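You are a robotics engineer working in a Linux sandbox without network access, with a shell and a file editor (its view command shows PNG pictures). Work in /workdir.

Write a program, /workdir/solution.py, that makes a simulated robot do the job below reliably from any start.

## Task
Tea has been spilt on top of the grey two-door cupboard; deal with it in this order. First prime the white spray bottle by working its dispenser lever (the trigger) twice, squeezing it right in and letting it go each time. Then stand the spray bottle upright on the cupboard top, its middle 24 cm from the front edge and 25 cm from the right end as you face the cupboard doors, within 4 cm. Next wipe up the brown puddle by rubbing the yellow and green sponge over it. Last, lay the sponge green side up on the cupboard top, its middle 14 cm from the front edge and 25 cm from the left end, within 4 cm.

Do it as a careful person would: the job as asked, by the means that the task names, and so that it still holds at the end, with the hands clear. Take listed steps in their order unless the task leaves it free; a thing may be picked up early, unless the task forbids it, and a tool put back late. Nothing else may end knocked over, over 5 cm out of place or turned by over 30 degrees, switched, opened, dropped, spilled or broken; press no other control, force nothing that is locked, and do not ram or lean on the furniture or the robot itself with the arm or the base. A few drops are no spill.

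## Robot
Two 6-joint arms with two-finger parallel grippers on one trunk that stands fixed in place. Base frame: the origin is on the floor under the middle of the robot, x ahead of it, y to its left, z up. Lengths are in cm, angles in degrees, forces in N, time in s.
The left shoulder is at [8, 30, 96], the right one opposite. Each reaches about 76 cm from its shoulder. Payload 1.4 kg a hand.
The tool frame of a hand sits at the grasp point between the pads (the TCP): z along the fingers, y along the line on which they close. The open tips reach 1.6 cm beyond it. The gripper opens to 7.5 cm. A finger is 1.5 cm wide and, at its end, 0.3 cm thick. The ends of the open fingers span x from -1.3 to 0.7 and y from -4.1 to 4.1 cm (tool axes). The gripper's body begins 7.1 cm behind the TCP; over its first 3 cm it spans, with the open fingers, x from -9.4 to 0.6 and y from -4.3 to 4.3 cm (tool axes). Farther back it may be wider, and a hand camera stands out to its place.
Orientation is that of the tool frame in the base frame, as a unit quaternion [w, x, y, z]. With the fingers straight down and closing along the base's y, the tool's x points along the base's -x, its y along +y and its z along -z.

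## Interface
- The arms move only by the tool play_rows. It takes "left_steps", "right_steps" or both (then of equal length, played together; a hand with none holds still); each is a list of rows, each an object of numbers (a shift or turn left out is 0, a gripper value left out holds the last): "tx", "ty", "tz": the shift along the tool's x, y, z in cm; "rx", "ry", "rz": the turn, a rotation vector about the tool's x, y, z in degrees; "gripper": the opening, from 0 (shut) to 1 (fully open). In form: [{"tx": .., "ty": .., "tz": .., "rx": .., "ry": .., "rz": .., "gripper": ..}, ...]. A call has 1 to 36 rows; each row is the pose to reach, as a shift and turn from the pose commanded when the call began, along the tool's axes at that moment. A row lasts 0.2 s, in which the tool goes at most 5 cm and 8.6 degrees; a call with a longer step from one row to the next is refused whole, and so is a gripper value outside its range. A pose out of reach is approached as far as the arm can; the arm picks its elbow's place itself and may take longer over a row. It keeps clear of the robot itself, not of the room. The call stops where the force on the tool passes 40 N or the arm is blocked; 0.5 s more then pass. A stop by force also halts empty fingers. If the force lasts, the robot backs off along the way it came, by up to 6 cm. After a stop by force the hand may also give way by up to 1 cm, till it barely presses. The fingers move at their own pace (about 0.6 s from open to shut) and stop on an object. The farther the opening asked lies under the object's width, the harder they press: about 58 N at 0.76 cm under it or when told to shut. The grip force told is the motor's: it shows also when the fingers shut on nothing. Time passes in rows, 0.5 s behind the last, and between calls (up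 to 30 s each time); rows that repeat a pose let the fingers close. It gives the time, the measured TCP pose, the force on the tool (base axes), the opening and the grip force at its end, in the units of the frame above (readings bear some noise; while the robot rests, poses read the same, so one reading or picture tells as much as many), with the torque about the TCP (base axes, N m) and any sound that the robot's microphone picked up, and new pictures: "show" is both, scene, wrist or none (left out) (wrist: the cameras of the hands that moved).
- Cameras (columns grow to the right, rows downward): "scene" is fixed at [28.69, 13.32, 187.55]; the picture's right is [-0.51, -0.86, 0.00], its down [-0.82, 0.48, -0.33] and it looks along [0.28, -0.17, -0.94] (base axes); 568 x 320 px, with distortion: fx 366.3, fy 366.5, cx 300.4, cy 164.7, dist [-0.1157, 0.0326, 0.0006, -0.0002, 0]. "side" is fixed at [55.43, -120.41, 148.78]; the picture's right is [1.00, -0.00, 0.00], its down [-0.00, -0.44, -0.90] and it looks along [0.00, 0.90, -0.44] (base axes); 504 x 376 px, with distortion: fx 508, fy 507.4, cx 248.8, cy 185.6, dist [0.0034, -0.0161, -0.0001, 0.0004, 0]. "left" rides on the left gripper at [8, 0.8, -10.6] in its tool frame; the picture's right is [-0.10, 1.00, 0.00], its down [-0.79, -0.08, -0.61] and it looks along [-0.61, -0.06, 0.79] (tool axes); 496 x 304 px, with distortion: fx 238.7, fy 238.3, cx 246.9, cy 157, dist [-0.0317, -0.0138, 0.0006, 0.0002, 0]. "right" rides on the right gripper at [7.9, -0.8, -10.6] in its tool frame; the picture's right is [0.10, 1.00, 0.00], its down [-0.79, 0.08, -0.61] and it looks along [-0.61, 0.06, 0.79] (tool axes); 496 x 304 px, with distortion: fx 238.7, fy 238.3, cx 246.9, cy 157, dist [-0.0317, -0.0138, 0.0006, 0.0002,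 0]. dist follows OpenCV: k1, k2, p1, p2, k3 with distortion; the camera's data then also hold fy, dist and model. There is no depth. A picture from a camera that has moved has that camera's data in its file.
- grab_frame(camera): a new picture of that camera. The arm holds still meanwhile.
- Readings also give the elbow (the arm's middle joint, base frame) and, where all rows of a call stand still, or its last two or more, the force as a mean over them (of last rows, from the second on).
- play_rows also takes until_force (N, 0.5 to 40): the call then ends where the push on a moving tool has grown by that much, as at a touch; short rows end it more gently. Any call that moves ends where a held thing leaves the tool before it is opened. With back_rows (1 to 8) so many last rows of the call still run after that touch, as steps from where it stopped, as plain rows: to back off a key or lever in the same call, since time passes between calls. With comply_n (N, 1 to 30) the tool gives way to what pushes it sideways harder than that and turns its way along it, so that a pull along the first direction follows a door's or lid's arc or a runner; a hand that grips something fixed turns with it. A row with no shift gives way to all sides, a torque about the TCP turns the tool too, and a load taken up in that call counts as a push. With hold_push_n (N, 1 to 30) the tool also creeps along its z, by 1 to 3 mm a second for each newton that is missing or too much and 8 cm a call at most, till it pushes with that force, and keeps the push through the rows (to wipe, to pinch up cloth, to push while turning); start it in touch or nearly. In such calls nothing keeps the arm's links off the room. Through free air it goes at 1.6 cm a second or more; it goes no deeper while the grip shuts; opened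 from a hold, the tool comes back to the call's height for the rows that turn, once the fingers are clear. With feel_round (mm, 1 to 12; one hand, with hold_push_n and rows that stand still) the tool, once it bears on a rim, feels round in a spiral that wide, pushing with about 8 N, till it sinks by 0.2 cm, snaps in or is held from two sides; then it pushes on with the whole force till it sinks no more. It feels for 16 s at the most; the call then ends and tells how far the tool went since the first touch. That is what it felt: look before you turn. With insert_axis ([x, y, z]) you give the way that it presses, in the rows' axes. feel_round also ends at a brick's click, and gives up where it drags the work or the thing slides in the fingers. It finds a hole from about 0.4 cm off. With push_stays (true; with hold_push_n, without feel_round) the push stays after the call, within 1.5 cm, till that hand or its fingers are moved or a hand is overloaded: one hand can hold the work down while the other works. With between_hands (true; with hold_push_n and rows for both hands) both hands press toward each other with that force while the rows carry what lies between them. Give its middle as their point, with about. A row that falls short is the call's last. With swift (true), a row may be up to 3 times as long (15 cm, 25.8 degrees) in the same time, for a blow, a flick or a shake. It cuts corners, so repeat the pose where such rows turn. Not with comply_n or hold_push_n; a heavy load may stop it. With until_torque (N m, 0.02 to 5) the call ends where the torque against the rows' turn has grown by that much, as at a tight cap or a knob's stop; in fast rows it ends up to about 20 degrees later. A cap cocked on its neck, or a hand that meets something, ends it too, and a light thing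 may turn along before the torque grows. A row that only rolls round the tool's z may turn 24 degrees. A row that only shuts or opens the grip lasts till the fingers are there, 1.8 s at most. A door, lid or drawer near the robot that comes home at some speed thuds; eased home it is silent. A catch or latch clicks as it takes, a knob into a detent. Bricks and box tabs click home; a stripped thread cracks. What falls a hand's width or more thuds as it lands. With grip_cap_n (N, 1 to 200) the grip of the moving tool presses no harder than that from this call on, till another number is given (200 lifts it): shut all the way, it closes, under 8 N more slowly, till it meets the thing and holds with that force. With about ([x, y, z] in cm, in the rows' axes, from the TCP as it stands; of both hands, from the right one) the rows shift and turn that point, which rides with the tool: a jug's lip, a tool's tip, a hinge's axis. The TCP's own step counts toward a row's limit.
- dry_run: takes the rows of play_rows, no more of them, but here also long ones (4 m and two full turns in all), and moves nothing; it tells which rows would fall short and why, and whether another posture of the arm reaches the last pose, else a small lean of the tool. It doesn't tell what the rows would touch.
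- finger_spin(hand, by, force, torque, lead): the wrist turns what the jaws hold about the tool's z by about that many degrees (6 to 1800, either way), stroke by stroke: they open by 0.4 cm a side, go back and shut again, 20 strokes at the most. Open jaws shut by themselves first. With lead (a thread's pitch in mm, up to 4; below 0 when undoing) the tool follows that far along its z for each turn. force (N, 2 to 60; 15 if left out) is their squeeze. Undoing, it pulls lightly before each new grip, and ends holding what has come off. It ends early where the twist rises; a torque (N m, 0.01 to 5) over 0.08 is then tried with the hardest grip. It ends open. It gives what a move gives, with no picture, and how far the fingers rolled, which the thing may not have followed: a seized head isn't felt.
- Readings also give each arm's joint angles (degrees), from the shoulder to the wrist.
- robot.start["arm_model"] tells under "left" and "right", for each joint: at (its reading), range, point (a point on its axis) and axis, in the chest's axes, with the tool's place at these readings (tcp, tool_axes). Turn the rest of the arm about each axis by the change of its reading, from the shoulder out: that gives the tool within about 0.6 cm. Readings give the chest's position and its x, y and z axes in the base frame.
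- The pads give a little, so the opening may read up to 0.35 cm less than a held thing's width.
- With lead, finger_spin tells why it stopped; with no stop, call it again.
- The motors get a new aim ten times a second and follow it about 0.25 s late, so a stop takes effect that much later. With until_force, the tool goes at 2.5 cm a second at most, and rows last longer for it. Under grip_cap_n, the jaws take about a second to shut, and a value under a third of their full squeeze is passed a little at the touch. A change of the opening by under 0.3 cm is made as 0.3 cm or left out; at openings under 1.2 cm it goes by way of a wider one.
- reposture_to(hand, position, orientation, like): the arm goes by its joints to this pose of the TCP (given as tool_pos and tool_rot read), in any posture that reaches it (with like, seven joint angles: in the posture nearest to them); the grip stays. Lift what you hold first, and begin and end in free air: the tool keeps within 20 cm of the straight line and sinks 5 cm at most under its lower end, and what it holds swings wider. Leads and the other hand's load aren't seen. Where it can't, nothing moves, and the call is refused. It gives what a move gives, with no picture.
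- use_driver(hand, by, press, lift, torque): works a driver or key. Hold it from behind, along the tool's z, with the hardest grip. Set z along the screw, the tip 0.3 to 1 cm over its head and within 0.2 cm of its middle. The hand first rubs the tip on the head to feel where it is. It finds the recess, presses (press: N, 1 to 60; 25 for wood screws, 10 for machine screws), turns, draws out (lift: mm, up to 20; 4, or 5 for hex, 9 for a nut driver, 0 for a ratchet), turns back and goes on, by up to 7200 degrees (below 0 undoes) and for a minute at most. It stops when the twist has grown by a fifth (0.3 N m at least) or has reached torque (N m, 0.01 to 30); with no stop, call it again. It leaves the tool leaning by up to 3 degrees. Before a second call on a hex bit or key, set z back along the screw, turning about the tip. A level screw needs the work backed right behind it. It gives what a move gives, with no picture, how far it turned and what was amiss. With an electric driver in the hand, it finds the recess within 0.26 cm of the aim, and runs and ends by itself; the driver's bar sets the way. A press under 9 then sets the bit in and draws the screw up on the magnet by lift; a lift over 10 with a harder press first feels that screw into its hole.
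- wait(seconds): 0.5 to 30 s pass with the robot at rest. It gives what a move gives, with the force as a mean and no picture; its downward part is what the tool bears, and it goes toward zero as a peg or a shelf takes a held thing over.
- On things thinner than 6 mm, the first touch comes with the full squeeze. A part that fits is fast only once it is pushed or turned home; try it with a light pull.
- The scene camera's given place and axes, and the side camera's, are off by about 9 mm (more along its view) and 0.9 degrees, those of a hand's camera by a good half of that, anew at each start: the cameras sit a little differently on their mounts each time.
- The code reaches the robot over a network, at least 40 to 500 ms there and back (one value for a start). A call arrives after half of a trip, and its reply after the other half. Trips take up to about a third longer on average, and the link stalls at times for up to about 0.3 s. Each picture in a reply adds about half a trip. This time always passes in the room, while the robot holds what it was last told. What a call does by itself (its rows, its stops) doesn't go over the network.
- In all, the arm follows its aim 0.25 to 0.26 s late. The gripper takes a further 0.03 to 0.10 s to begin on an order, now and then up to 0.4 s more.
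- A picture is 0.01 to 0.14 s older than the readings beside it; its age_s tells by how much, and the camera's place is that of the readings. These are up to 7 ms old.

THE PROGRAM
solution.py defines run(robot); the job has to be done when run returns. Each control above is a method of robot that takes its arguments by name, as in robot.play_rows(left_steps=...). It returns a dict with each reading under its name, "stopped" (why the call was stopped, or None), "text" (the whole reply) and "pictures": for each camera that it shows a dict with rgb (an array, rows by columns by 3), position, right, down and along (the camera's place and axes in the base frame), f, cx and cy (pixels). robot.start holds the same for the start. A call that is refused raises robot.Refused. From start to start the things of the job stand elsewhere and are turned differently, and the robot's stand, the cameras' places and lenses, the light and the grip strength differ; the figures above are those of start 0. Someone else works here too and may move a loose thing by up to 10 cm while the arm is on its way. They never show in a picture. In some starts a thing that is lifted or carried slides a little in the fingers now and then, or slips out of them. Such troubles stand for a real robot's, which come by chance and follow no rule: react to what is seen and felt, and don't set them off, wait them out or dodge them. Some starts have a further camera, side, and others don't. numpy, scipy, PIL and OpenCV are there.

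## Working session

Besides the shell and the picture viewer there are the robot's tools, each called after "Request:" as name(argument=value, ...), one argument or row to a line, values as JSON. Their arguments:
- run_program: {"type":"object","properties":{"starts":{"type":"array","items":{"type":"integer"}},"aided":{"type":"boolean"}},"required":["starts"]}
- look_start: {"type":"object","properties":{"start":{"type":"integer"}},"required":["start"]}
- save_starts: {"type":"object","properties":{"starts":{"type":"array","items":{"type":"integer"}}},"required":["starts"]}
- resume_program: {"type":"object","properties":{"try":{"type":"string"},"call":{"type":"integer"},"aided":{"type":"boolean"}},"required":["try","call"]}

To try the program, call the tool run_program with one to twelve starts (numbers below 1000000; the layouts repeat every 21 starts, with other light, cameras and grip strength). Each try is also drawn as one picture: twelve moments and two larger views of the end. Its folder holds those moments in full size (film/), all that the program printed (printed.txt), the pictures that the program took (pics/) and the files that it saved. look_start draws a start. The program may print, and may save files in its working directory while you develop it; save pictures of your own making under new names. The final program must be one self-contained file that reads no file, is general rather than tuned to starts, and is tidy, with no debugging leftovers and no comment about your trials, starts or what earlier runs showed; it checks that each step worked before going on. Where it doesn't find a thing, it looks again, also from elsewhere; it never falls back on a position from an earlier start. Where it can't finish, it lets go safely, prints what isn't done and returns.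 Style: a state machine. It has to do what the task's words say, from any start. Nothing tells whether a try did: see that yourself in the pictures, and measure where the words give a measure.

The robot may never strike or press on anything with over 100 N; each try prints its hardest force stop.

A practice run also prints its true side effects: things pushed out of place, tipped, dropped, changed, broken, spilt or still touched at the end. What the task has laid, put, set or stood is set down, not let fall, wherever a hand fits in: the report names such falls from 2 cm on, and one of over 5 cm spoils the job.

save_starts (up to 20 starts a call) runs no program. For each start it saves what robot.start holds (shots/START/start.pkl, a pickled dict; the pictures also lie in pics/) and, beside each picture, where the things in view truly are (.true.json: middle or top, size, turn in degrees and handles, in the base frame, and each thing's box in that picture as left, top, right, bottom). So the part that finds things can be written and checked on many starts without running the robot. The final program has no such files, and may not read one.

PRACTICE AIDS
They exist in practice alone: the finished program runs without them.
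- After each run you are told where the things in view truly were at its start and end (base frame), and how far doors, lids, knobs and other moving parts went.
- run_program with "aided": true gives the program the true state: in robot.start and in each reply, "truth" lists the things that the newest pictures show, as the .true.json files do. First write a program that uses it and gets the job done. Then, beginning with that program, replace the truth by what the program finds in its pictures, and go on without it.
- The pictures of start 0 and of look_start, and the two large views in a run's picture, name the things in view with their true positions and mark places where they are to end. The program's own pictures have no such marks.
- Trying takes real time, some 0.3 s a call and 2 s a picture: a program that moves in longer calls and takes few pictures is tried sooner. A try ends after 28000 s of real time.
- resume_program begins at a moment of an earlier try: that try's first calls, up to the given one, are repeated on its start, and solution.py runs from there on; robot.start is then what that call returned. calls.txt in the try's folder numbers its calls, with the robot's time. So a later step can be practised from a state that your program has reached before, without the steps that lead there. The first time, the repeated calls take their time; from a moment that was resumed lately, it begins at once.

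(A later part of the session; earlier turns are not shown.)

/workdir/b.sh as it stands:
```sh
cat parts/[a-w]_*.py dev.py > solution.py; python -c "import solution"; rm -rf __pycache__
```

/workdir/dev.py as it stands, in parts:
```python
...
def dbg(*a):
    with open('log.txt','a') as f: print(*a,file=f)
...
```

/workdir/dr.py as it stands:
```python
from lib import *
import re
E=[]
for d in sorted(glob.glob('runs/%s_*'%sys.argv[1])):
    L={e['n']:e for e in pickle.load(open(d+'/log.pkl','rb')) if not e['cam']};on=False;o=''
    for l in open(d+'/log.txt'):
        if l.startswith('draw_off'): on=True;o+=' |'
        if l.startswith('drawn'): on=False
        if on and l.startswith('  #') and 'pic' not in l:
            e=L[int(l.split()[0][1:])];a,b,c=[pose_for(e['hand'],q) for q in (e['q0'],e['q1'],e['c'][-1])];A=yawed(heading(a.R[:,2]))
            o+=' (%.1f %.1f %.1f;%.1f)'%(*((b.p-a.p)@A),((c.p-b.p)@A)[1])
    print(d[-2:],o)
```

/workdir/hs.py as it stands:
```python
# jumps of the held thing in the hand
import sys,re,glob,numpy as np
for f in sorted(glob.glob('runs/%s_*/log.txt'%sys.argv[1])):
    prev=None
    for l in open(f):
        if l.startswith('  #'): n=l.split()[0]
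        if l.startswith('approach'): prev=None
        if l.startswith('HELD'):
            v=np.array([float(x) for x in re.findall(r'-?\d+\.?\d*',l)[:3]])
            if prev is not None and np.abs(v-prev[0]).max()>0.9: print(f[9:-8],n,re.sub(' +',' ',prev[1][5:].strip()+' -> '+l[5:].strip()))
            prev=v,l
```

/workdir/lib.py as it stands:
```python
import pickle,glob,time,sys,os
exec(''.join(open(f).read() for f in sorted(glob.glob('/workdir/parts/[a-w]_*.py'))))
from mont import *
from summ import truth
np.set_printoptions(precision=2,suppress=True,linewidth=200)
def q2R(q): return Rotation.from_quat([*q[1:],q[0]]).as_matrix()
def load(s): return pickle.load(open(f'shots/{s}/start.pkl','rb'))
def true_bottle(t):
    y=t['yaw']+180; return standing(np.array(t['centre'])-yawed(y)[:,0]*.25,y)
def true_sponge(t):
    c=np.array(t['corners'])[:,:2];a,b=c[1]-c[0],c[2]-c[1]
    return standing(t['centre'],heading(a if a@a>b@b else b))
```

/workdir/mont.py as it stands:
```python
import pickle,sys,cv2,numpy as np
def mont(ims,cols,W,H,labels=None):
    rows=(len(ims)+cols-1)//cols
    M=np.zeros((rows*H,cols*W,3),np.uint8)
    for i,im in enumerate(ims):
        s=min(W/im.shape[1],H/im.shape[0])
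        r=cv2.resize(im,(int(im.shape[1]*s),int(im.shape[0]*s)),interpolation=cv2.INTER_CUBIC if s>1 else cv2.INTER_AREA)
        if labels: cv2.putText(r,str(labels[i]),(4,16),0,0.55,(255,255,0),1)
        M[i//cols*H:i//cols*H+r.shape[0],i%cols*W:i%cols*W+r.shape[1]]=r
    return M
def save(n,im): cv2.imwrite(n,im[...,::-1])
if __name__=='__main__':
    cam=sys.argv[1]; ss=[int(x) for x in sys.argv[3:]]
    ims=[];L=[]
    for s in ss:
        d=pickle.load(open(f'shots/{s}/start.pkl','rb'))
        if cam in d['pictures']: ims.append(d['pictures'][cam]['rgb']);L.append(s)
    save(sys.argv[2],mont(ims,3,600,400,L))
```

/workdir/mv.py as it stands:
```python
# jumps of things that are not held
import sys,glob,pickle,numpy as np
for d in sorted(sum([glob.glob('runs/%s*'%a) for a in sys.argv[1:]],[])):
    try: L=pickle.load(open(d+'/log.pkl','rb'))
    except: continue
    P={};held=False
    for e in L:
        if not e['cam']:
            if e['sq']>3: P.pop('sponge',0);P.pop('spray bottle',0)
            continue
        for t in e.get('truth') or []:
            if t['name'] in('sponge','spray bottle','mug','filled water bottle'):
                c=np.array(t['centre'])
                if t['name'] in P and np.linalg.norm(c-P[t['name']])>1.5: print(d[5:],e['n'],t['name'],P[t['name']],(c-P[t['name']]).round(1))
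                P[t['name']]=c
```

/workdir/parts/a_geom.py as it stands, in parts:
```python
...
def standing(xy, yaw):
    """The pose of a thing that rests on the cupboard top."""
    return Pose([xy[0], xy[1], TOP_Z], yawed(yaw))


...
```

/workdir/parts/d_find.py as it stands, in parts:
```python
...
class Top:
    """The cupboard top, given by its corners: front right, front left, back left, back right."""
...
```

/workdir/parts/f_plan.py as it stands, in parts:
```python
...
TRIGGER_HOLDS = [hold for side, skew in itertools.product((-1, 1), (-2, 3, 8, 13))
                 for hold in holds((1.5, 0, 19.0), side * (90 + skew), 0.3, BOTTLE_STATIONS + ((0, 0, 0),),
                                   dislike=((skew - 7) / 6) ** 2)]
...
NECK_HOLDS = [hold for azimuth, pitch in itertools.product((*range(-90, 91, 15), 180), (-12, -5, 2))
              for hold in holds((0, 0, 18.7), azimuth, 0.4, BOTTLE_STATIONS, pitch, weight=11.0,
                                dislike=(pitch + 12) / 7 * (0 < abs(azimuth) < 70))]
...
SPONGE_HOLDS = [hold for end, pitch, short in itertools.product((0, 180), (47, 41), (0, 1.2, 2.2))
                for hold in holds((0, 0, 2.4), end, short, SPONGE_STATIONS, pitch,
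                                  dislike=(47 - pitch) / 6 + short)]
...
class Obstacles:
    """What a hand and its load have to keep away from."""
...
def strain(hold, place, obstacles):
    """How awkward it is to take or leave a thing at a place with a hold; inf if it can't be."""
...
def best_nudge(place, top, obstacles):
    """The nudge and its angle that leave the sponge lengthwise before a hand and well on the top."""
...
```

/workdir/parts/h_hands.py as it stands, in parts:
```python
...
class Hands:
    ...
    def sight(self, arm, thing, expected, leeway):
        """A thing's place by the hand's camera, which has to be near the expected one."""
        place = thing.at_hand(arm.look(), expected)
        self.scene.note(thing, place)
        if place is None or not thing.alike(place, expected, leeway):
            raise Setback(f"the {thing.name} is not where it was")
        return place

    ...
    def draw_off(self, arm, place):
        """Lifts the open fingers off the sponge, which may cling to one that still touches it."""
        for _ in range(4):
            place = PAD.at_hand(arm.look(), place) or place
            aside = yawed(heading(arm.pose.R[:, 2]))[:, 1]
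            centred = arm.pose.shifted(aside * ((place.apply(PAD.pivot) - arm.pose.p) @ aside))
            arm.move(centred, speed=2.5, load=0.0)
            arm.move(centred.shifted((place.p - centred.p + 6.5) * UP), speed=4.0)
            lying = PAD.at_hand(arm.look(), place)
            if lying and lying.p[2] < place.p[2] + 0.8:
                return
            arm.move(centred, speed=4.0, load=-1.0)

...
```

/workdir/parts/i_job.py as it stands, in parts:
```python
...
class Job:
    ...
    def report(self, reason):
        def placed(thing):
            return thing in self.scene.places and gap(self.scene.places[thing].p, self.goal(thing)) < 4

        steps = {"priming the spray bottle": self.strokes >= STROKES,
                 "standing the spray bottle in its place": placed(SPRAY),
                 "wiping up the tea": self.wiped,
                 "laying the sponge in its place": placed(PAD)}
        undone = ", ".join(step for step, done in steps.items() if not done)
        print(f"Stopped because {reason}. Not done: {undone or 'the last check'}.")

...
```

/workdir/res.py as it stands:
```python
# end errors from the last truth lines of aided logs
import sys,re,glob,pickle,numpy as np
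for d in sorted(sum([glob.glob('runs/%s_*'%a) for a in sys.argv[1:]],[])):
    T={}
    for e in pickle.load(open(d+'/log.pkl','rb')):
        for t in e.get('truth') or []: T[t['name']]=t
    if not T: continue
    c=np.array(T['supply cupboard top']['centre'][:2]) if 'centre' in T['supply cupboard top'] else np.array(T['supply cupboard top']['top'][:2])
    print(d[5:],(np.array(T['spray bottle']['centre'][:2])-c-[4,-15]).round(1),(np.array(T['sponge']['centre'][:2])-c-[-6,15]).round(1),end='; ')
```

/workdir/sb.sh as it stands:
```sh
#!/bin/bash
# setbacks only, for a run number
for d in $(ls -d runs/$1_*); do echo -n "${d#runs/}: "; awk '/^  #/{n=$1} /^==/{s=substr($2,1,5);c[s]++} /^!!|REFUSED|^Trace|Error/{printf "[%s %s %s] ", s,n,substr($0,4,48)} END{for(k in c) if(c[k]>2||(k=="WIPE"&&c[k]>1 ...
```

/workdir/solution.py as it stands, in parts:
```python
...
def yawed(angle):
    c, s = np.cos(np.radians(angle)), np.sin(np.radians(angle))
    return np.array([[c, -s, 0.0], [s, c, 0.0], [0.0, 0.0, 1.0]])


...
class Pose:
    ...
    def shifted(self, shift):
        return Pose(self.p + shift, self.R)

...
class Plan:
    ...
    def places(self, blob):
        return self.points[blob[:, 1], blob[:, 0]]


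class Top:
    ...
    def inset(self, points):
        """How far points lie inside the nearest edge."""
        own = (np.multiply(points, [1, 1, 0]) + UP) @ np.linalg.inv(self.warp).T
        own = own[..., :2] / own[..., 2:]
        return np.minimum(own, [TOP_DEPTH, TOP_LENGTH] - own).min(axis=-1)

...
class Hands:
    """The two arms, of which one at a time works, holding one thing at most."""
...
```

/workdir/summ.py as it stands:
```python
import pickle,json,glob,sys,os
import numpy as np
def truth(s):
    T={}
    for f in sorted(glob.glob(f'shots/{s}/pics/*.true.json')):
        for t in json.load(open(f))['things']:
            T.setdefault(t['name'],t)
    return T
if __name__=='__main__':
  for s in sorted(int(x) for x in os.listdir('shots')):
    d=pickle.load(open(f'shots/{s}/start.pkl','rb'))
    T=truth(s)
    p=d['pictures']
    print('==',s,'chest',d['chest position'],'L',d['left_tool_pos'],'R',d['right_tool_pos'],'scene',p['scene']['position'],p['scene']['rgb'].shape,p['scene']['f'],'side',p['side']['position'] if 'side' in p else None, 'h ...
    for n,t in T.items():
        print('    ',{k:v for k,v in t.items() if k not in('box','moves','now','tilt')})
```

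Request:
run_program(
  starts=[38,39,40,42,43,44,45,46,47,48,49,50],
  aided=true,
)

```text
start 38: the program ran to its end; ended at 332 s after 214 calls; force stops 0; side effects: none; picture: runs/022_start38/film.png
truly, at the start (base frame, cm): spray bottle trigger middle [64.6, 9.8, 102.5], turned to -0.0 degrees (shut 0.0, open 20.0); spray bottle middle [60.9, 9.1, 93.5], turned -170.0 degrees; supply cupboard top top [74.8, -5.0, 80.0], turned -90.0 degrees; sponge middle [63.1, -25.9, 81.6]
truly, at the end (base frame, cm): spray bottle trigger middle [80.8, -24.2, 102.5], turned to -0.0 degrees (shut 0.0, open 20.0); spray bottle middle [80.1, -20.5, 93.5], turned 100.0 degrees; supply cupboard top top [74.8, -5.0, 80.0], turned -90.0 degrees; sponge middle [69.6, 9.5, 81.6]
truly, parts that move: spray bottle trigger turns from 0 (shut) to 20 (open) degrees: -0 at the start, -0 to 20 on the way, -0 at the end; right supply cupboard door turns from 0 (shut) to 108 (open) degrees: 0 at the start, 0 to 0 on the way, 0 at the end; left supply cupboard door turns from 0 (shut) to 108 (open) degrees: 0 at the start, 0 to 0 on the way, 0 at the end

start 39: the program ran to its end; ended at 269 s after 181 calls; force stops 0; side effects: none; picture: runs/022_start39/film.png
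truly, at the start (base frame, cm): spray bottle trigger middle [60.4, 9.9, 102.5], turned to -0.0 degrees (shut 0.0, open 20.0); spray bottle middle [60.1, 13.6, 93.5], turned 95.0 degrees; supply cupboard top top [74.8, 0.0, 80.0], turned -90.0 degrees; sponge middle [61.6, -21.6, 81.6]; mug middle [83.0, -33.0, 84.7], turned 180.0 degrees
truly, at the end (base frame, cm): spray bottle trigger middle [80.0, -19.2, 102.5], turned to -0.0 degrees (shut 0.0, open 20.0); spray bottle middle [79.2, -15.6, 93.5], turned 102.0 degrees; supply cupboard top top [74.8, 0.0, 80.0], turned -90.0 degrees; sponge middle [69.2, 14.9, 81.6]
truly, parts that move: spray bottle trigger turns from 0 (shut) to 20 (open) degrees: -0 at the start, -0 to 20 on the way, -0 at the end; right supply cupboard door turns from 0 (shut) to 108 (open) degrees: 0 at the start, 0 to 0 on the way, 0 at the end; left supply cupboard door turns from 0 (shut) to 108 (open) degrees: 0 at the start, 0 to 0 on the way, 0 at the end

start 40: the program ran to its end; ended at 277 s after 210 calls; force stops 0; side effects: none; picture: runs/022_start40/film.png
truly, at the start (base frame, cm): spray bottle trigger middle [65.5, 3.1, 102.5], turned to -0.0 degrees (shut 0.0, open 20.0); spray bottle middle [63.2, 5.9, 93.5], turned 130.0 degrees; supply cupboard top top [74.8, -10.0, 80.0], turned -90.0 degrees; sponge middle [63.4, -33.3, 81.6]
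truly, at the end (base frame, cm): spray bottle trigger middle [81.1, -29.0, 102.5], turned to -0.0 degrees (shut 0.0, open 20.0); spray bottle middle [80.4, -25.4, 93.5], turned 102.0 degrees; supply cupboard top top [74.8, -10.0, 80.0], turned -90.0 degrees; sponge middle [70.0, 3.9, 81.6]
truly, parts that move: spray bottle trigger turns from 0 (shut) to 20 (open) degrees: -0 at the start, -0 to 20 on the way, -0 at the end; right supply cupboard door turns from 0 (shut) to 108 (open) degrees: 0 at the start, 0 to 0 on the way, 0 at the end; left supply cupboard door turns from 0 (shut) to 108 (open) degrees: 0 at the start, 0 to 0 on the way, 0 at the end

start 42: the program ran to its end; ended at 253 s after 190 calls; force stops 0; side effects: none; picture: runs/022_start42/film.png
truly, at the start (base frame, cm): spray bottle trigger middle [62.1, 21.5, 102.5], turned to -0.0 degrees (shut 0.0, open 20.0); spray bottle middle [60.2, 18.3, 93.5], turned -121.0 degrees; supply cupboard top top [69.8, 0.0, 80.0], turned -90.0 degrees; sponge middle [60.3, -21.6, 81.6]; mug middle [78.0, -33.0, 84.7], turned 180.0 degrees; filled water bottle middle [82.8, 35.0, 91.0], turned -180.0 degrees
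truly, at the end (base frame, cm): spray bottle trigger middle [78.3, -15.4, 102.5], turned to -0.0 degrees (shut 0.0, open 20.0); spray bottle middle [74.6, -15.5, 93.5], turned -178.0 degrees; supply cupboard top top [69.8, 0.0, 80.0], turned -90.0 degrees; sponge middle [64.0, 13.5, 81.6]; bottle cap middle [82.8, 35.0, 101.6], turned 180.0 degrees; filled water bottle middle [82.8, 35.0, 91.0], turned -180.0 degrees; mug middle [78.0, -33.0, 84.7], turned 180.0 degrees
truly, parts that move: spray bottle trigger turns from 0 (shut) to 20 (open) degrees: -0 at the start, -0 to 20 on the way, -0 at the end; right supply cupboard door turns from 0 (shut) to 108 (open) degrees: 0 at the start, 0 to 0 on the way, 0 at the end; left supply cupboard door turns from 0 (shut) to 108 (open) degrees: 0 at the start, 0 to 0 on the way, 0 at the end

start 43: the program ran to its end; ended at 281 s after 201 calls; force stops 0; side effects: none; picture: runs/022_start43/film.png
truly, at the start (base frame, cm): spray bottle trigger middle [61.7, 13.6, 102.5], turned to -0.0 degrees (shut 0.0, open 20.0); spray bottle middle [64.9, 15.4, 93.5], turned 28.0 degrees; supply cupboard top top [74.8, 0.0, 80.0], turned -90.0 degrees; sponge middle [63.3, -24.2, 81.6]; mug middle [83.0, -33.0, 84.7], turned 180.0 degrees
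truly, at the end (base frame, cm): spray bottle trigger middle [75.9, -16.3, 102.5], turned to -0.0 degrees (shut 0.0, open 20.0); spray bottle middle [79.5, -15.5, 93.5], turned 12.0 degrees; supply cupboard top top [74.8, 0.0, 80.0], turned -90.0 degrees; sponge middle [69.3, 15.1, 81.6]
truly, parts that move: spray bottle trigger turns from 0 (shut) to 20 (open) degrees: -0 at the start, -0 to 20 on the way, -0 at the end; right supply cupboard door turns from 0 (shut) to 108 (open) degrees: 0 at the start, 0 to 0 on the way, 0 at the end; left supply cupboard door turns from 0 (shut) to 108 (open) degrees: 0 at the start, 0 to 0 on the way, 0 at the end

start 44: the program ran to its end; ended at 367 s after 202 calls; force stops 0; side effects: none; picture: runs/022_start44/film.png
truly, at the start (base frame, cm): spray bottle trigger middle [57.0, 10.3, 102.5], turned to -0.0 degrees (shut 0.0, open 20.0); spray bottle middle [58.8, 7.1, 93.5], turned -61.0 degrees; supply cupboard top top [69.8, -10.0, 80.0], turned -90.0 degrees; sponge middle [53.3, -26.7, 81.6]; mug middle [78.0, -43.0, 84.7], turned 180.0 degrees; filled water bottle middle [82.8, 25.0, 91.0], turned -180.0 degrees
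truly, at the end (base frame, cm): spray bottle trigger middle [75.0, -22.0, 102.5], turned to -0.0 degrees (shut 0.0, open 20.0); spray bottle middle [74.9, -25.7, 93.5], turned -90.0 degrees; supply cupboard top top [69.8, -10.0, 80.0], turned -90.0 degrees; sponge middle [64.3, 3.9, 81.6]; bottle cap middle [82.8, 25.0, 101.6], turned 180.0 degrees
truly, parts that move: spray bottle trigger turns from 0 (shut) to 20 (open) degrees: -0 at the start, -0 to 20 on the way, -0 at the end; right supply cupboard door turns from 0 (shut) to 108 (open) degrees: 0 at the start, 0 to 0 on the way, 0 at the end; left supply cupboard door turns from 0 (shut) to 108 (open) degrees: 0 at the start, 0 to 0 on the way, 0 at the end

start 45: the program ran to its end; ended at 229 s after 175 calls; force stops 0; side effects: none; picture: runs/022_start45/film.png
truly, at the start (base frame, cm): spray bottle trigger middle [58.3, 17.2, 102.5], turned to -0.0 degrees (shut 0.0, open 20.0); spray bottle middle [59.2, 13.6, 93.5], turned -74.0 degrees; supply cupboard top top [69.8, -5.0, 80.0], turned -90.0 degrees; sponge middle [56.6, -22.0, 81.6]; mug middle [78.0, -38.0, 84.7], turned 180.0 degrees; filled water bottle middle [82.8, 30.0, 91.0], turned -180.0 degrees
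truly, at the end (base frame, cm): spray bottle trigger middle [75.1, -16.2, 102.5], turned to -0.0 degrees (shut 0.0, open 20.0); spray bottle middle [75.1, -19.9, 93.5], turned -91.0 degrees; supply cupboard top top [69.8, -5.0, 80.0], turned -90.0 degrees; sponge middle [64.8, 9.7, 81.6]; bottle cap middle [82.8, 30.0, 101.6], turned 180.0 degrees
truly, parts that move: spray bottle trigger turns from 0 (shut) to 20 (open) degrees: -0 at the start, -0 to 20 on the way, -0 at the end; right supply cupboard door turns from 0 (shut) to 108 (open) degrees: 0 at the start, 0 to 0 on the way, 0 at the end; left supply cupboard door turns from 0 (shut) to 108 (open) degrees: 0 at the start, 0 to 0 on the way, 0 at the end

start 46: the program ran to its end; ended at 267 s after 201 calls; force stops 0; side effects: none; picture: runs/022_start46/film.png
truly, at the start (base frame, cm): spray bottle trigger middle [64.9, 17.5, 102.5], turned to -0.0 degrees (shut 0.0, open 20.0); spray bottle middle [62.4, 14.9, 93.5], turned -134.0 degrees; supply cupboard top top [74.8, 0.0, 80.0], turned -90.0 degrees; sponge middle [62.1, -20.2, 81.6]; mug middle [83.0, -33.0, 84.7], turned 180.0 degrees
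truly, at the end (base frame, cm): spray bottle trigger middle [83.7, -14.8, 102.5], turned to -0.0 degrees (shut 0.0, open 20.0); spray bottle middle [80.1, -15.5, 93.5], turned -169.0 degrees; supply cupboard top top [74.8, 0.0, 80.0], turned -90.0 degrees; sponge middle [69.8, 15.0, 81.6]
truly, parts that move: spray bottle trigger turns from 0 (shut) to 20 (open) degrees: -0 at the start, -0 to 20 on the way, -0 at the end; right supply cupboard door turns from 0 (shut) to 108 (open) degrees: 0 at the start, 0 to 0 on the way, 0 at the end; left supply cupboard door turns from 0 (shut) to 108 (open) degrees: 0 at the start, 0 to 0 on the way, 0 at the end

start 47: the program ran to its end; ended at 236 s after 182 calls; force stops 0; side effects: none; picture: runs/022_start47/film.png
truly, at the start (base frame, cm): spray bottle middle [55.8, 6.1, 93.5], turned -76.0 degrees; supply cupboard top top [69.8, -10.0, 80.0], turned -90.0 degrees; sponge middle [59.9, -23.2, 81.6]; mug middle [78.0, -43.0, 84.7], turned 180.0 degrees; filled water bottle middle [82.8, 25.0, 91.0], turned -180.0 degrees
truly, at the end (base frame, cm): spray bottle trigger middle [75.5, -20.8, 102.5], turned to -0.0 degrees (shut 0.0, open 20.0); spray bottle middle [74.6, -24.4, 93.5], turned -104.0 degrees; supply cupboard top top [69.8, -10.0, 80.0], turned -90.0 degrees; sponge middle [63.4, 4.0, 81.6]; bottle cap middle [82.8, 25.0, 101.6], turned 180.0 degrees
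truly, parts that move: spray bottle trigger turns from 0 (shut) to 20 (open) degrees: -0 at the start, -0 to 20 on the way, -0 at the end; right supply cupboard door turns from 0 (shut) to 108 (open) degrees: 0 at the start, 0 to 0 on the way, 0 at the end; left supply cupboard door turns from 0 (shut) to 108 (open) degrees: 0 at the start, 0 to 0 on the way, 0 at the end

start 48: the program ran to its end; ended at 243 s after 178 calls; force stops 0; side effects: none; picture: runs/022_start48/film.png
truly, at the start (base frame, cm): spray bottle trigger middle [61.8, 11.6, 102.5], turned to -0.0 degrees (shut 0.0, open 20.0); spray bottle middle [59.3, 9.0, 93.5], turned -135.0 degrees; supply cupboard top top [69.8, -5.0, 80.0], turned -90.0 degrees; sponge middle [57.4, -28.4, 81.6]; mug middle [78.0, -38.0, 84.7], turned 180.0 degrees; filled water bottle middle [82.8, 30.0, 91.0], turned -180.0 degrees
truly, at the end (base frame, cm): spray bottle trigger middle [79.6, -19.8, 102.5], turned to -0.0 degrees (shut 0.0, open 20.0); spray bottle middle [75.9, -19.6, 93.5], turned 178.0 degrees; supply cupboard top top [69.8, -5.0, 80.0], turned -90.0 degrees; sponge middle [64.4, 9.6, 81.6]; bottle cap middle [82.8, 30.0, 101.6], turned 180.0 degrees
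truly, parts that move: spray bottle trigger turns from 0 (shut) to 20 (open) degrees: -0 at the start, -0 to 20 on the way, -0 at the end; right supply cupboard door turns from 0 (shut) to 108 (open) degrees: 0 at the start, 0 to 0 on the way, 0 at the end; left supply cupboard door turns from 0 (shut) to 108 (open) degrees: 0 at the start, 0 to 0 on the way, 0 at the end

start 49: the program ran to its end; ended at 280 s after 211 calls; force stops 0; side effects: none; picture: runs/022_start49/film.png
truly, at the start (base frame, cm): spray bottle trigger middle [57.9, 7.4, 102.5], turned to -0.0 degrees (shut 0.0, open 20.0); spray bottle middle [59.0, 10.9, 93.5], turned 72.0 degrees; supply cupboard top top [69.8, -5.0, 80.0], turned -90.0 degrees; sponge middle [61.1, -19.8, 81.6]; mug middle [78.0, -38.0, 84.7], turned 180.0 degrees; filled water bottle middle [82.8, 30.0, 91.0], turned -180.0 degrees
truly, at the end (base frame, cm): spray bottle trigger middle [70.5, -20.9, 102.5], turned to -0.0 degrees (shut 0.0, open 20.0); spray bottle middle [74.0, -19.8, 93.5], turned 17.0 degrees; supply cupboard top top [69.8, -5.0, 80.0], turned -90.0 degrees; sponge middle [64.2, 9.9, 81.6]; bottle cap middle [82.8, 30.0, 101.6], turned 180.0 degrees
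truly, parts that move: spray bottle trigger turns from 0 (shut) to 20 (open) degrees: -0 at the start, -0 to 20 on the way, -0 at the end; right supply cupboard door turns from 0 (shut) to 108 (open) degrees: 0 at the start, 0 to 0 on the way, 0 at the end; left supply cupboard door turns from 0 (shut) to 108 (open) degrees: 0 at the start, 0 to 0 on the way, 0 at the end

start 50: the program ran to its end; ended at 259 s after 192 calls; force stops 0; side effects: none; picture: runs/022_start50/film.png
truly, at the start (base frame, cm): spray bottle trigger middle [50.9, 18.1, 102.5], turned to -0.0 degrees (shut 0.0, open 20.0); spray bottle middle [54.4, 16.9, 93.5], turned -20.0 degrees; supply cupboard top top [69.8, 0.0, 80.0], turned -90.0 degrees; sponge middle [60.2, -22.3, 81.6]; mug middle [78.0, -33.0, 84.7], turned 180.0 degrees; filled water bottle middle [82.8, 35.0, 91.0], turned -180.0 degrees
truly, at the end (base frame, cm): spray bottle trigger middle [73.1, -10.6, 102.5], turned to -0.0 degrees (shut 0.0, open 20.0); spray bottle middle [74.3, -14.1, 93.5], turned -71.0 degrees; supply cupboard top top [69.8, 0.0, 80.0], turned -90.0 degrees; sponge middle [64.4, 15.7, 81.6]; bottle cap middle [82.8, 35.0, 101.6], turned 180.0 degrees
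truly, parts that move: spray bottle trigger turns from 0 (shut) to 20 (open) degrees: -0 at the start, -0 to 20 on the way, -0 at the end; right supply cupboard door turns from 0 (shut) to 108 (open) degrees: 0 at the start, 0 to 0 on the way, 0 at the end; left supply cupboard door turns from 0 (shut) to 108 (open) degrees: 0 at the start, 0 to 0 on the way, 0 at the end
```

```bash
cd /workdir && ./sb.sh 022; python res.py 022; echo; python hs.py 022; python mv.py 022; python dr.py 022 | cut -c1-200; grep -h "^draw " runs/022*/log.txt | sed 's/.*top//' | awk '{print $1}' | sort | uniq -c
```

```text
022_start38: [PRIME #11 the hand can't follow] 
022_start38 [ 1.3 -0.5] [ 0.8 -0.5]; 022_start39 [ 0.4 -0.6] [ 0.4 -0.1]; 022_start40 [ 1.6 -0.4] [ 1.2 -1.1]; 022_start42 [ 0.8 -0.5] [ 0.2 -1.5]; 022_start43 [ 0.7 -0.5] [0.5 0.1]; 022_start44 [ 1.1 -0.7] [ 0.5 -1.1]; 022_start45 [1.3 0.1] [ 1.  -0.3]; 022_start46 [ 1.3 -0.5] [1. 0.]; 022_start47 [0.8 0.6] [-0.4 -1. ]; 022_start48 [2.1 0.4] [ 0.6 -0.4]; 022_start49 [0.2 0.2] [ 0.4 -0.1]; 022_start50 [0.5 0.9] [0.6 0.7]; 
38  | (-0.0 -0.0 -0.0;-0.0) (0.0 -0.0 2.8;0.1) | (-0.1 -0.2 -0.2;-0.1) (-0.1 0.1 2.7;-0.1)
39  | (-0.0 -0.2 -0.3;-0.1) (-0.2 -0.0 3.2;0.1) | (-0.0 -0.0 -0.0;-0.0) (-0.1 -0.0 2.8;-0.0)
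40  | (-0.1 -0.1 -0.2;0.0) (0.0 -0.1 3.3;0.3) | (-0.1 0.1 -0.2;0.0) (0.0 0.0 3.0;-0.0)
42  | (-0.1 -0.0 -0.1;0.0) (-0.0 -0.0 2.6;0.1) | (0.0 -0.1 -0.0;-0.0) (-0.2 0.0 2.1;0.0)
43  | (0.0 0.0 -0.0;0.1) (-0.1 -0.2 2.4;0.2) | (0.3 0.1 0.5;0.2) (-0.0 -0.1 2.9;0.2)
44  | (0.0 -0.1 -0.1;0.0) (-0.2 -0.0 2.9;0.2) | (-0.1 -0.0 -0.2;-0.1) (-0.1 -0.0 3.0;0.0)
45  | (-0.0 0.1 0.1;0.1) (-0.1 -0.2 2.7;0.3) | (-0.0 -0.1 -0.0;0.0) (-0.1 0.0 2.9;0.0)
46  | (-0.2 -0.2 -0.1;0.3) (-0.2 0.1 2.9;0.2) | (0.1 0.1 0.3;0.1) (0.1 -0.0 2.3;0.1)
47  | (-0.0 -0.1 -0.1;0.0) (-0.1 -0.1 2.8;0.2) | (-0.0 -0.3 -0.2;-0.1) (-0.2 0.1 2.3;-0.1)
48  | (-0.0 -0.1 -0.0;-0.0) (-0.2 -0.1 2.8;0.1) | (-0.0 -0.0 -0.1;-0.1) (-0.1 0.0 2.6;-0.1)
49  | (0.1 0.1 0.2;0.1) (-0.1 -0.1 3.0;0.2) | (-0.1 0.0 -0.1;-0.0) (-0.0 -0.1 2.8;0.0)
50  | (-0.0 -0.0 -0.0;-0.0) (-0.0 -0.1 2.7;0.2) | (0.0 0.0 0.0;0.0) (-0.1 -0.0 2.8;0.0)
     48 83.2
```

```bash
cd /workdir && cat > bias.py <<'E'
import sys,re,glob,pickle,numpy as np
np.set_printoptions(precision=2,suppress=True)
R=[]
for d in sorted(sum([glob.glob('runs/%s_*'%a) for a in sys.argv[1:]],[])):
    T={}
    for e in pickle.load(open(d+'/log.pkl','rb')):
        for t in e.get('truth') or []: T[t['name']]=t
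    t=T['supply cupboard top'];c=np.array((t.get('centre') or t['top'])[:2]);st=None;S={}
    for l in open(d+'/log.txt'):
        if l.startswith('=='): st=l.split()[1]
        if l.startswith('survey spray bottle ('):
            v=np.array([float(x) for x in re.findall(r'-?\d+\.?\d*',l)]);S.setdefault(st,v)
        if l.startswith('near spray bottle (') and st=='STAND_BOTTLE': hand=np.array([float(x) for x in re.findall(r'-?\d+\.?\d*',l)])
    if 'FIND_TEA' not in S or d.endswith('27'): continue
    a,b=S['PREPARE'],S['FIND_TEA']
    R.append(np.r_[a[6:8]-c,a[:2]-a[8:10],b[6:8]-c,b[:2]-b[8:10],hand[:2]-b[6:8]-[4,-15],b[8:10]-hand[:2],b[8:10]-c-[4,-15],(b[:2]-b[6:8])-(b[8:10]-c)])
R=np.array(R)
for i,n in enumerate(['top0','bottle0','top1','bottle1','hand-goal','true-hand','final','judged-true']): print(n,R[:,2*i:2*i+2].mean(0),R[:,2*i:2*i+2].std(0),np.hypot(*R[:,2*i:2*i+2].T).max().round(1))
E
python bias.py 017 021 022
```

```text
top0 [0.11 0.21] [1.37 1.49] 3.7
bottle0 [-0.01  0.33] [1.32 1.56] 5.0
top1 [-0.16 -0.44] [0.76 0.56] 1.9
bottle1 [-0.24 -0.36] [0.79 0.63] 1.9
hand-goal [0.04 0.06] [0.22 0.26] 1.0
true-hand [0.89 0.32] [0.71 0.27] 2.4
final [ 0.77 -0.06] [0.55 0.73] 2.3
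judged-true [-0.08  0.07] [0.32 0.6 ] 1.6
```

```bash
cd /workdir; cat > rm.py <<'E'
from lib import *
O=Obstacles([]);top=Top(np.array([72,-5])+[[-22,-40],[-22,40],[20,40],[20,-40]])
print('bottle: yaws of 8 with trigger hold / with any hold');
for x in (53,58,63,68,72,76):
    print(x,' '.join('%d/%d'%(sum(any(strain(h,standing((x,y),a),O)<1e9 for h in TRIGGER_HOLDS) for a in range(0,360,45)),sum(any(strain(h,standing((x,y),a),O)<1e9 for h in NECK_HOLDS) for a in range(0,360,45))) for y in (-7,-2,3,8,13,18,23,28)))
print('sponge: yaws of 9 with hold / hold or nudge')
def nud(p):
    try: return bool(best_nudge(p,top,O))
    except Setback: return False
for x in (53,58,63,66,69,72,75):
    o=[]
    for y in (-40,-33,-26,-19,-12,-5):
        H=[any(strain(h,standing((x,y),a),O)<1e9 for h in SPONGE_HOLDS) for a in range(0,180,20)]
        o.append('%d/%d'%(sum(H),sum(h or nud(standing((x,y),a)) for h,a in zip(H,range(0,180,20)))))
    print(x,*o)
E
time python rm.py
```

```text
bottle: yaws of 8 with trigger hold / with any hold
53 8/8 8/8 8/8 8/8 8/8 8/8 7/8 7/8
58 8/8 8/8 8/8 8/8 8/8 7/8 7/8 6/8
63 7/8 7/8 7/8 7/8 7/8 6/8 6/8 6/8
68 7/8 7/8 7/8 7/8 6/8 6/8 6/8 6/8
72 5/8 6/8 6/8 5/8 5/8 5/8 6/8 6/8
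76 3/8 2/6 2/8 4/8 4/8 5/8 5/8 4/8
sponge: yaws of 9 with hold / hold or nudge
53 8/9 8/9 8/9 8/9 9/9 9/9
58 7/9 7/9 7/9 7/9 8/9 8/9
63 6/9 6/9 6/9 6/9 5/9 7/9
66 5/9 5/9 5/9 4/9 5/9 5/9
69 4/8 5/9 4/9 4/9 3/9 3/9
72 3/7 3/9 3/9 3/9 2/2 0/0
75 0/0 1/1 1/1 0/0 0/0 0/0
real	0m14.141s
user	0m14.095s
sys	0m0.060s
```

```bash
cd /workdir && cat > rm2.py <<'E'
from lib import *
O=Obstacles([])
def rng(a):
    o=[]
    for k,g in itertools.groupby(enumerate(a),lambda e:e[1]-5*e[0]):
        g=[e[1] for e in g];o.append('%d-%d'%(g[0],g[-1]))
    return ','.join(o) or '-'
for x in (54,60,65,70,75):
    print(x,' | '.join(' / '.join(rng([a for a in range(0,360,5) if not any(strain(h,standing((x,y),a),O)<1e9 for h in H)]) for H in (TRIGGER_HOLDS,NECK_HOLDS)) for y in (3,11,19,27)))
E
python rm2.py
```

```text
54 - / - | - / - | 5-20 / - | 0-30,185-200,345-355 / -
60 - / - | 0-10 / - | 0-15,185-185,345-355 / - | 0-25,160-195,330-355 / -
65 0-0,355-355 / - | 0-5,340-355 / - | 0-15,155-185,325-355 / - | 0-25,160-195,330-355 / -
70 0-20,175-180,335-355 / - | 0-15,160-175,315-355 / - | 0-15,155-185,325-355 / - | 0-20,165-190,335-355 / -
75 0-40,145-200,295-355 / 190-190 | 0-35,135-195,295-355 / 120-120,210-210 | 0-35,150-195,305-355 / - | 0-40,160-195,315-355 / -
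```

```bash
cd /workdir && cat > x5.py <<'E'

# pretend each thing stood elsewhere when it was looked at
_rng=np.random.default_rng();_done=set();_ch=Hands.choose_hold;_lo=Hands.locate;_arm=[]
def _ch2(h,t,u):
    k=(t.name,len(u))
    if k not in _done: _done.add(k);_arm.append(1)
    return _ch(h,t,u)
def _lo2(h,t):
    p=_lo(h,t)
    if _arm:
        _arm.clear()
        for _ in range(99):
            s=yawed(_rng.uniform(0,360))[:,0]*_rng.uniform(4,10)
            if h.scene.top.inset(p.p+s)>5 and (p.p+s)[0]<68: break
        dbg('!! FAKE',t.name,s[:2].round());h.scene.places[t]=p=p.shifted(s)
        if t in h.scene.sightings: h.scene.sightings[t]=h.scene.sightings[t].shifted(s)
    return p
Hands.choose_hold=_ch2;Hands.locate=_lo2
E
cat parts/[a-w]_*.py dev.py x5.py > solution.py
```

```text
(no output)
```

Request:
run_program(
  starts=[51,52,53,54,55,56,57,58],
  aided=true,
)

```text
start 51: the program ran to its end; ended at 357 s after 254 calls; force stops 0; side effects: none; picture: runs/023_start51/film.png
truly, at the start (base frame, cm): spray bottle trigger middle [60.8, 17.0, 102.5], turned to -0.0 degrees (shut 0.0, open 20.0); spray bottle middle [60.3, 13.3, 93.5], turned -98.0 degrees; supply cupboard top top [69.8, -5.0, 80.0], turned -90.0 degrees; sponge middle [60.1, -25.7, 81.6]; mug middle [78.0, -38.0, 84.7], turned 180.0 degrees; filled water bottle middle [82.8, 30.0, 91.0], turned -180.0 degrees
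truly, at the end (base frame, cm): spray bottle trigger middle [72.8, -15.9, 102.5], turned to -0.0 degrees (shut 0.0, open 20.0); spray bottle middle [73.2, -19.6, 93.5], turned -84.0 degrees; supply cupboard top top [69.8, -5.0, 80.0], turned -90.0 degrees; sponge middle [64.5, 10.0, 81.6]; bottle cap middle [82.8, 30.0, 101.6], turned 180.0 degrees; mug middle [78.0, -38.0, 84.7], turned 180.0 degrees
truly, parts that move: spray bottle trigger turns from 0 (shut) to 20 (open) degrees: -0 at the start, -0 to 20 on the way, -0 at the end; right supply cupboard door turns from 0 (shut) to 108 (open) degrees: 0 at the start, 0 to 0 on the way, 0 at the end; left supply cupboard door turns from 0 (shut) to 108 (open) degrees: 0 at the start, 0 to 0 on the way, 0 at the end

start 52: the program ran to its end; ended at 322 s after 232 calls; force stops 0; side effects: none; picture: runs/023_start52/film.png
truly, at the start (base frame, cm): spray bottle trigger middle [60.3, 21.2, 102.5], turned to -0.0 degrees (shut 0.0, open 20.0); spray bottle middle [60.2, 17.5, 93.5], turned -91.0 degrees; supply cupboard top top [69.8, 0.0, 80.0], turned -90.0 degrees; sponge middle [56.8, -24.6, 81.6]; mug middle [78.0, -33.0, 84.7], turned 180.0 degrees; filled water bottle middle [82.8, 35.0, 91.0], turned -180.0 degrees
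truly, at the end (base frame, cm): spray bottle trigger middle [78.0, -13.4, 102.5], turned to -0.0 degrees (shut 0.0, open 20.0); spray bottle middle [74.8, -15.3, 93.5], turned -150.0 degrees; supply cupboard top top [69.8, 0.0, 80.0], turned -90.0 degrees; sponge middle [64.5, 15.0, 81.6]; bottle cap middle [82.8, 35.0, 101.6], turned 180.0 degrees; mug middle [78.0, -33.0, 84.7], turned 180.0 degrees
truly, parts that move: spray bottle trigger turns from 0 (shut) to 20 (open) degrees: -0 at the start, -0 to 20 on the way, -0 at the end; right supply cupboard door turns from 0 (shut) to 108 (open) degrees: 0 at the start, 0 to 0 on the way, 0 at the end; left supply cupboard door turns from 0 (shut) to 108 (open) degrees: 0 at the start, 0 to 0 on the way, 0 at the end

start 53: the program ran to its end; ended at 363 s after 247 calls; force stops 0; side effects: none; picture: runs/023_start53/film.png
truly, at the start (base frame, cm): spray bottle trigger middle [65.5, 10.1, 102.5], turned to -0.0 degrees (shut 0.0, open 20.0); spray bottle middle [63.4, 13.1, 93.5], turned 124.0 degrees; supply cupboard top top [69.8, 0.0, 80.0], turned -90.0 degrees; sponge middle [58.4, -26.0, 81.6]; mug middle [78.0, -33.0, 84.7], turned 180.0 degrees; filled water bottle middle [82.8, 35.0, 91.0], turned -180.0 degrees
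truly, at the end (base frame, cm): spray bottle trigger middle [74.9, -19.6, 102.5], turned to -0.0 degrees (shut 0.0, open 20.0); spray bottle middle [73.8, -16.1, 93.5], turned 108.0 degrees; supply cupboard top top [69.8, 0.0, 80.0], turned -90.0 degrees; sponge middle [64.2, 14.3, 81.6]; bottle cap middle [82.8, 35.0, 101.6], turned 180.0 degrees; filled water bottle middle [82.8, 35.0, 91.0], turned -180.0 degrees
truly, parts that move: spray bottle trigger turns from 0 (shut) to 20 (open) degrees: -0 at the start, -0 to 20 on the way, -0 at the end; right supply cupboard door turns from 0 (shut) to 108 (open) degrees: 0 at the start, 0 to 0 on the way, 0 at the end; left supply cupboard door turns from 0 (shut) to 108 (open) degrees: 0 at the start, 0 to 0 on the way, 0 at the end

start 54: the program ran to its end; ended at 263 s after 197 calls; force stops 0; side effects: none; picture: runs/023_start54/film.png
truly, at the start (base frame, cm): spray bottle trigger middle [63.5, 11.1, 102.5], turned to -0.0 degrees (shut 0.0, open 20.0); spray bottle middle [60.5, 8.9, 93.5], turned -145.0 degrees; supply cupboard top top [69.8, -5.0, 80.0], turned -90.0 degrees; sponge middle [59.3, -24.0, 81.6]; mug middle [78.0, -38.0, 84.7], turned 180.0 degrees; filled water bottle middle [82.8, 30.0, 91.0], turned -180.0 degrees
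truly, at the end (base frame, cm): spray bottle trigger middle [78.5, -17.7, 102.5], turned to -0.0 degrees (shut 0.0, open 20.0); spray bottle middle [75.0, -18.8, 93.5], turned -163.0 degrees; supply cupboard top top [69.8, -5.0, 80.0], turned -90.0 degrees; sponge middle [64.8, 10.3, 81.6]; bottle cap middle [82.8, 30.0, 101.6], turned 180.0 degrees
truly, parts that move: spray bottle trigger turns from 0 (shut) to 20 (open) degrees: -0 at the start, -0 to 20 on the way, -0 at the end; right supply cupboard door turns from 0 (shut) to 108 (open) degrees: 0 at the start, 0 to 0 on the way, 0 at the end; left supply cupboard door turns from 0 (shut) to 108 (open) degrees: 0 at the start, 0 to 0 on the way, 0 at the end

start 55: the program ran to its end; ended at 303 s after 218 calls; force stops 0; side effects: none; picture: runs/023_start55/film.png
truly, at the start (base frame, cm): spray bottle trigger middle [58.0, 3.6, 102.5], turned to -0.0 degrees (shut 0.0, open 20.0); spray bottle middle [54.4, 2.9, 93.5], turned -169.0 degrees; supply cupboard top top [69.8, -10.0, 80.0], turned -90.0 degrees; sponge middle [58.1, -37.9, 81.6]; mug middle [78.0, -43.0, 84.7], turned 180.0 degrees; filled water bottle middle [82.8, 25.0, 91.0], turned -180.0 degrees
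truly, at the end (base frame, cm): spray bottle trigger middle [79.2, -23.9, 102.5], turned to -0.0 degrees (shut 0.0, open 20.0); spray bottle middle [75.5, -23.8, 93.5], turned 179.0 degrees; supply cupboard top top [69.8, -10.0, 80.0], turned -90.0 degrees; sponge middle [64.3, 4.6, 81.6]; bottle cap middle [82.8, 25.0, 101.6], turned 180.0 degrees; mug middle [78.0, -43.0, 84.7], turned 180.0 degrees
truly, parts that move: spray bottle trigger turns from 0 (shut) to 20 (open) degrees: -0 at the start, -0 to 20 on the way, -0 at the end; right supply cupboard door turns from 0 (shut) to 108 (open) degrees: 0 at the start, 0 to 0 on the way, 0 at the end; left supply cupboard door turns from 0 (shut) to 108 (open) degrees: 0 at the start, 0 to 0 on the way, 0 at the end

start 56: the program ran to its end; ended at 330 s after 237 calls; force stops 0; side effects: none; picture: runs/023_start56/film.png
truly, at the start (base frame, cm): spray bottle trigger middle [58.9, 17.6, 102.5], turned to -0.0 degrees (shut 0.0, open 20.0); spray bottle middle [55.2, 17.1, 93.5], turned -173.0 degrees; supply cupboard top top [69.8, 0.0, 80.0], turned -90.0 degrees; sponge middle [57.1, -14.8, 81.6]; mug middle [78.0, -33.0, 84.7], turned 180.0 degrees; filled water bottle middle [82.8, 35.0, 91.0], turned -180.0 degrees
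truly, at the end (base frame, cm): spray bottle trigger middle [75.8, -18.3, 102.5], turned to -0.0 degrees (shut 0.0, open 20.0); spray bottle middle [74.2, -15.1, 93.5], turned 117.0 degrees; supply cupboard top top [69.8, 0.0, 80.0], turned -90.0 degrees; sponge middle [64.4, 14.3, 81.6]; bottle cap middle [82.8, 35.0, 101.6], turned 180.0 degrees; mug middle [78.0, -33.0, 84.7], turned 180.0 degrees
truly, parts that move: spray bottle trigger turns from 0 (shut) to 20 (open) degrees: -0 at the start, -0 to 20 on the way, -0 at the end; right supply cupboard door turns from 0 (shut) to 108 (open) degrees: 0 at the start, 0 to 0 on the way, 0 at the end; left supply cupboard door turns from 0 (shut) to 108 (open) degrees: 0 at the start, 0 to 0 on the way, 0 at the end

start 57: the program ran to its end; ended at 325 s after 228 calls; force stops 0; side effects: none; picture: runs/023_start57/film.png
truly, at the start (base frame, cm): spray bottle trigger middle [64.1, 16.9, 102.5], turned to -0.0 degrees (shut 0.0, open 20.0); spray bottle middle [60.7, 15.5, 93.5], turned -157.0 degrees; supply cupboard top top [69.8, 0.0, 80.0], turned -90.0 degrees; sponge middle [64.3, -27.2, 81.6]; mug middle [78.0, -33.0, 84.7], turned 180.0 degrees; filled water bottle middle [82.8, 35.0, 91.0], turned -180.0 degrees
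truly, at the end (base frame, cm): spray bottle trigger middle [78.8, -14.6, 102.5], turned to -0.0 degrees (shut 0.0, open 20.0); spray bottle middle [75.2, -14.5, 93.5], turned 178.0 degrees; supply cupboard top top [69.8, 0.0, 80.0], turned -90.0 degrees; sponge middle [64.4, 14.8, 81.6]; bottle cap middle [82.8, 35.0, 101.6], turned 180.0 degrees; filled water bottle middle [82.8, 35.0, 91.0], turned -180.0 degrees
truly, parts that move: spray bottle trigger turns from 0 (shut) to 20 (open) degrees: -0 at the start, -0 to 20 on the way, -0 at the end; right supply cupboard door turns from 0 (shut) to 108 (open) degrees: 0 at the start, 0 to 0 on the way, 0 at the end; left supply cupboard door turns from 0 (shut) to 108 (open) degrees: 0 at the start, 0 to 0 on the way, 0 at the end

start 58: the program ran to its end; ended at 434 s after 242 calls; force stops 0; side effects: none; picture: runs/023_start58/film.png
truly, at the start (base frame, cm): spray bottle trigger middle [55.0, 11.2, 102.5], turned to -0.0 degrees (shut 0.0, open 20.0); spray bottle middle [57.2, 8.2, 93.5], turned -54.0 degrees; supply cupboard top top [69.8, -10.0, 80.0], turned -90.0 degrees; sponge middle [57.6, -32.4, 81.6]; mug middle [78.0, -43.0, 84.7], turned 180.0 degrees; filled water bottle middle [82.8, 25.0, 91.0], turned -180.0 degrees
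truly, at the end (base frame, cm): spray bottle trigger middle [73.7, -20.6, 102.5], turned to -0.0 degrees (shut 0.0, open 20.0); spray bottle middle [74.6, -24.1, 93.5], turned -74.0 degrees; supply cupboard top top [69.8, -10.0, 80.0], turned -90.0 degrees; sponge middle [64.5, 5.2, 81.6]; bottle cap middle [82.8, 25.0, 101.6], turned 180.0 degrees; mug middle [78.0, -43.0, 84.7], turned 180.0 degrees
truly, parts that move: spray bottle trigger turns from 0 (shut) to 20 (open) degrees: -0 at the start, -0 to 20 on the way, -0 at the end; right supply cupboard door turns from 0 (shut) to 108 (open) degrees: 0 at the start, 0 to 0 on the way, 0 at the end; left supply cupboard door turns from 0 (shut) to 108 (open) degrees: 0 at the start, 0 to 0 on the way, 0 at the end
```

```bash
cd /workdir && sh b.sh; for d in runs/023*; do echo -n "${d#runs/023_start}: "; awk '/^  #/{n=$1} /^==/{printf "%s ", substr($2,1,3)} /^!!|REFUSED|^Trace|Error/{printf "[%s %s] ", n,substr($0,4,48)}' $d/log.txt | sed 's/the spray bottle/B/g; s/spray bottle/B/g; s/the sponge/S/g; s/is not where it was/moved/g'; echo; done; python res.py 023; echo; python hs.py 023; python mv.py 023
```

```text
51: PRE PRI [#9 FAKE B [6. 8.]] [#11 B moved] PRI STA [#39 FAKE B [ 7. -4.]] [#41 B moved] STA STA FIN WIP [#91 FAKE sponge [4. 1.]] LAY [#170 FAKE sponge [ 5. -2.]] LAY [#215 S moved] LAY LAY REV 
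52: PRE PRI [#9 FAKE B [-1. -5.]] [#11 B moved] PRI STA [#42 FAKE B [-3.  6.]] [#44 B moved] STA STA FIN WIP [#93 FAKE sponge [3. 3.]] WIP LAY [#184 FAKE sponge [8. 3.]] [#186 S moved] LAY LAY REV 
53: PRE PRI [#9 FAKE B [-1.  5.]] [#11 B moved] PRI STA [#40 FAKE B [1. 9.]] [#42 B moved] STA STA FIN WIP [#89 FAKE sponge [ 1. -6.]] [#91 S moved] WIP LAY [#156 FAKE sponge [ 4. -4.]] LAY [#203 S moved] LAY LAY REV 
54: PRE PRI [#9 FAKE B [7. 1.]] [#11 B moved] PRI STA [#39 FAKE B [-1.  8.]] [#41 B moved] STA STA FIN WIP [#86 FAKE sponge [ 5. -3.]] [#88 S moved] WIP LAY [#153 FAKE sponge [ 3. -5.]] [#155 S moved] LAY LAY REV 
55: PRE PRI [#9 FAKE B [1. 6.]] [#11 B moved] PRI STA [#42 FAKE B [8. 3.]] [#44 B moved] STA STA FIN WIP [#94 FAKE sponge [ 6. -0.]] [#96 S moved] WIP LAY [#163 FAKE sponge [4. 7.]] [#165 S moved] LAY LAY REV 
56: PRE PRI [#9 FAKE B [ 4. -5.]] [#45 B moved] PRI STA [#73 FAKE B [ 3. -6.]] [#75 B moved] STA STA FIN WIP [#121 FAKE sponge [ 8. -2.]] [#123 S moved] WIP LAY LAY REV 
57: PRE PRI [#9 FAKE B [-3.  3.]] STA [#30 FAKE B [-4. -4.]] [#32 B moved] STA STA FIN WIP [#81 FAKE sponge [-6. -5.]] [#83 S moved] WIP LAY [#149 FAKE sponge [ 3. -3.]] LAY LAY REV 
58: PRE PRI [#9 FAKE B [3. 8.]] [#11 B moved] PRI STA [#46 FAKE B [ 4. -3.]] STA STA FIN WIP [#124 FAKE sponge [ 5. -7.]] [#126 S moved] WIP LAY [#194 FAKE sponge [  0. -10.]] [#196 S moved] LAY LAY REV 
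023_start51 [-0.6  0.4] [0.7 0. ]; 023_start52 [ 1.  -0.3] [0.7 0. ]; 023_start53 [ 0.  -1.1] [ 0.4 -0.7]; 023_start54 [1.2 1.2] [1.  0.3]; 023_start55 [1.7 1.2] [ 0.5 -0.4]; 023_start56 [ 0.4 -0.1] [ 0.6 -0.7]; 023_start57 [1.4 0.5] [ 0.6 -0.2]; 023_start58 [0.8 0.9] [0.7 0.2]; 
```

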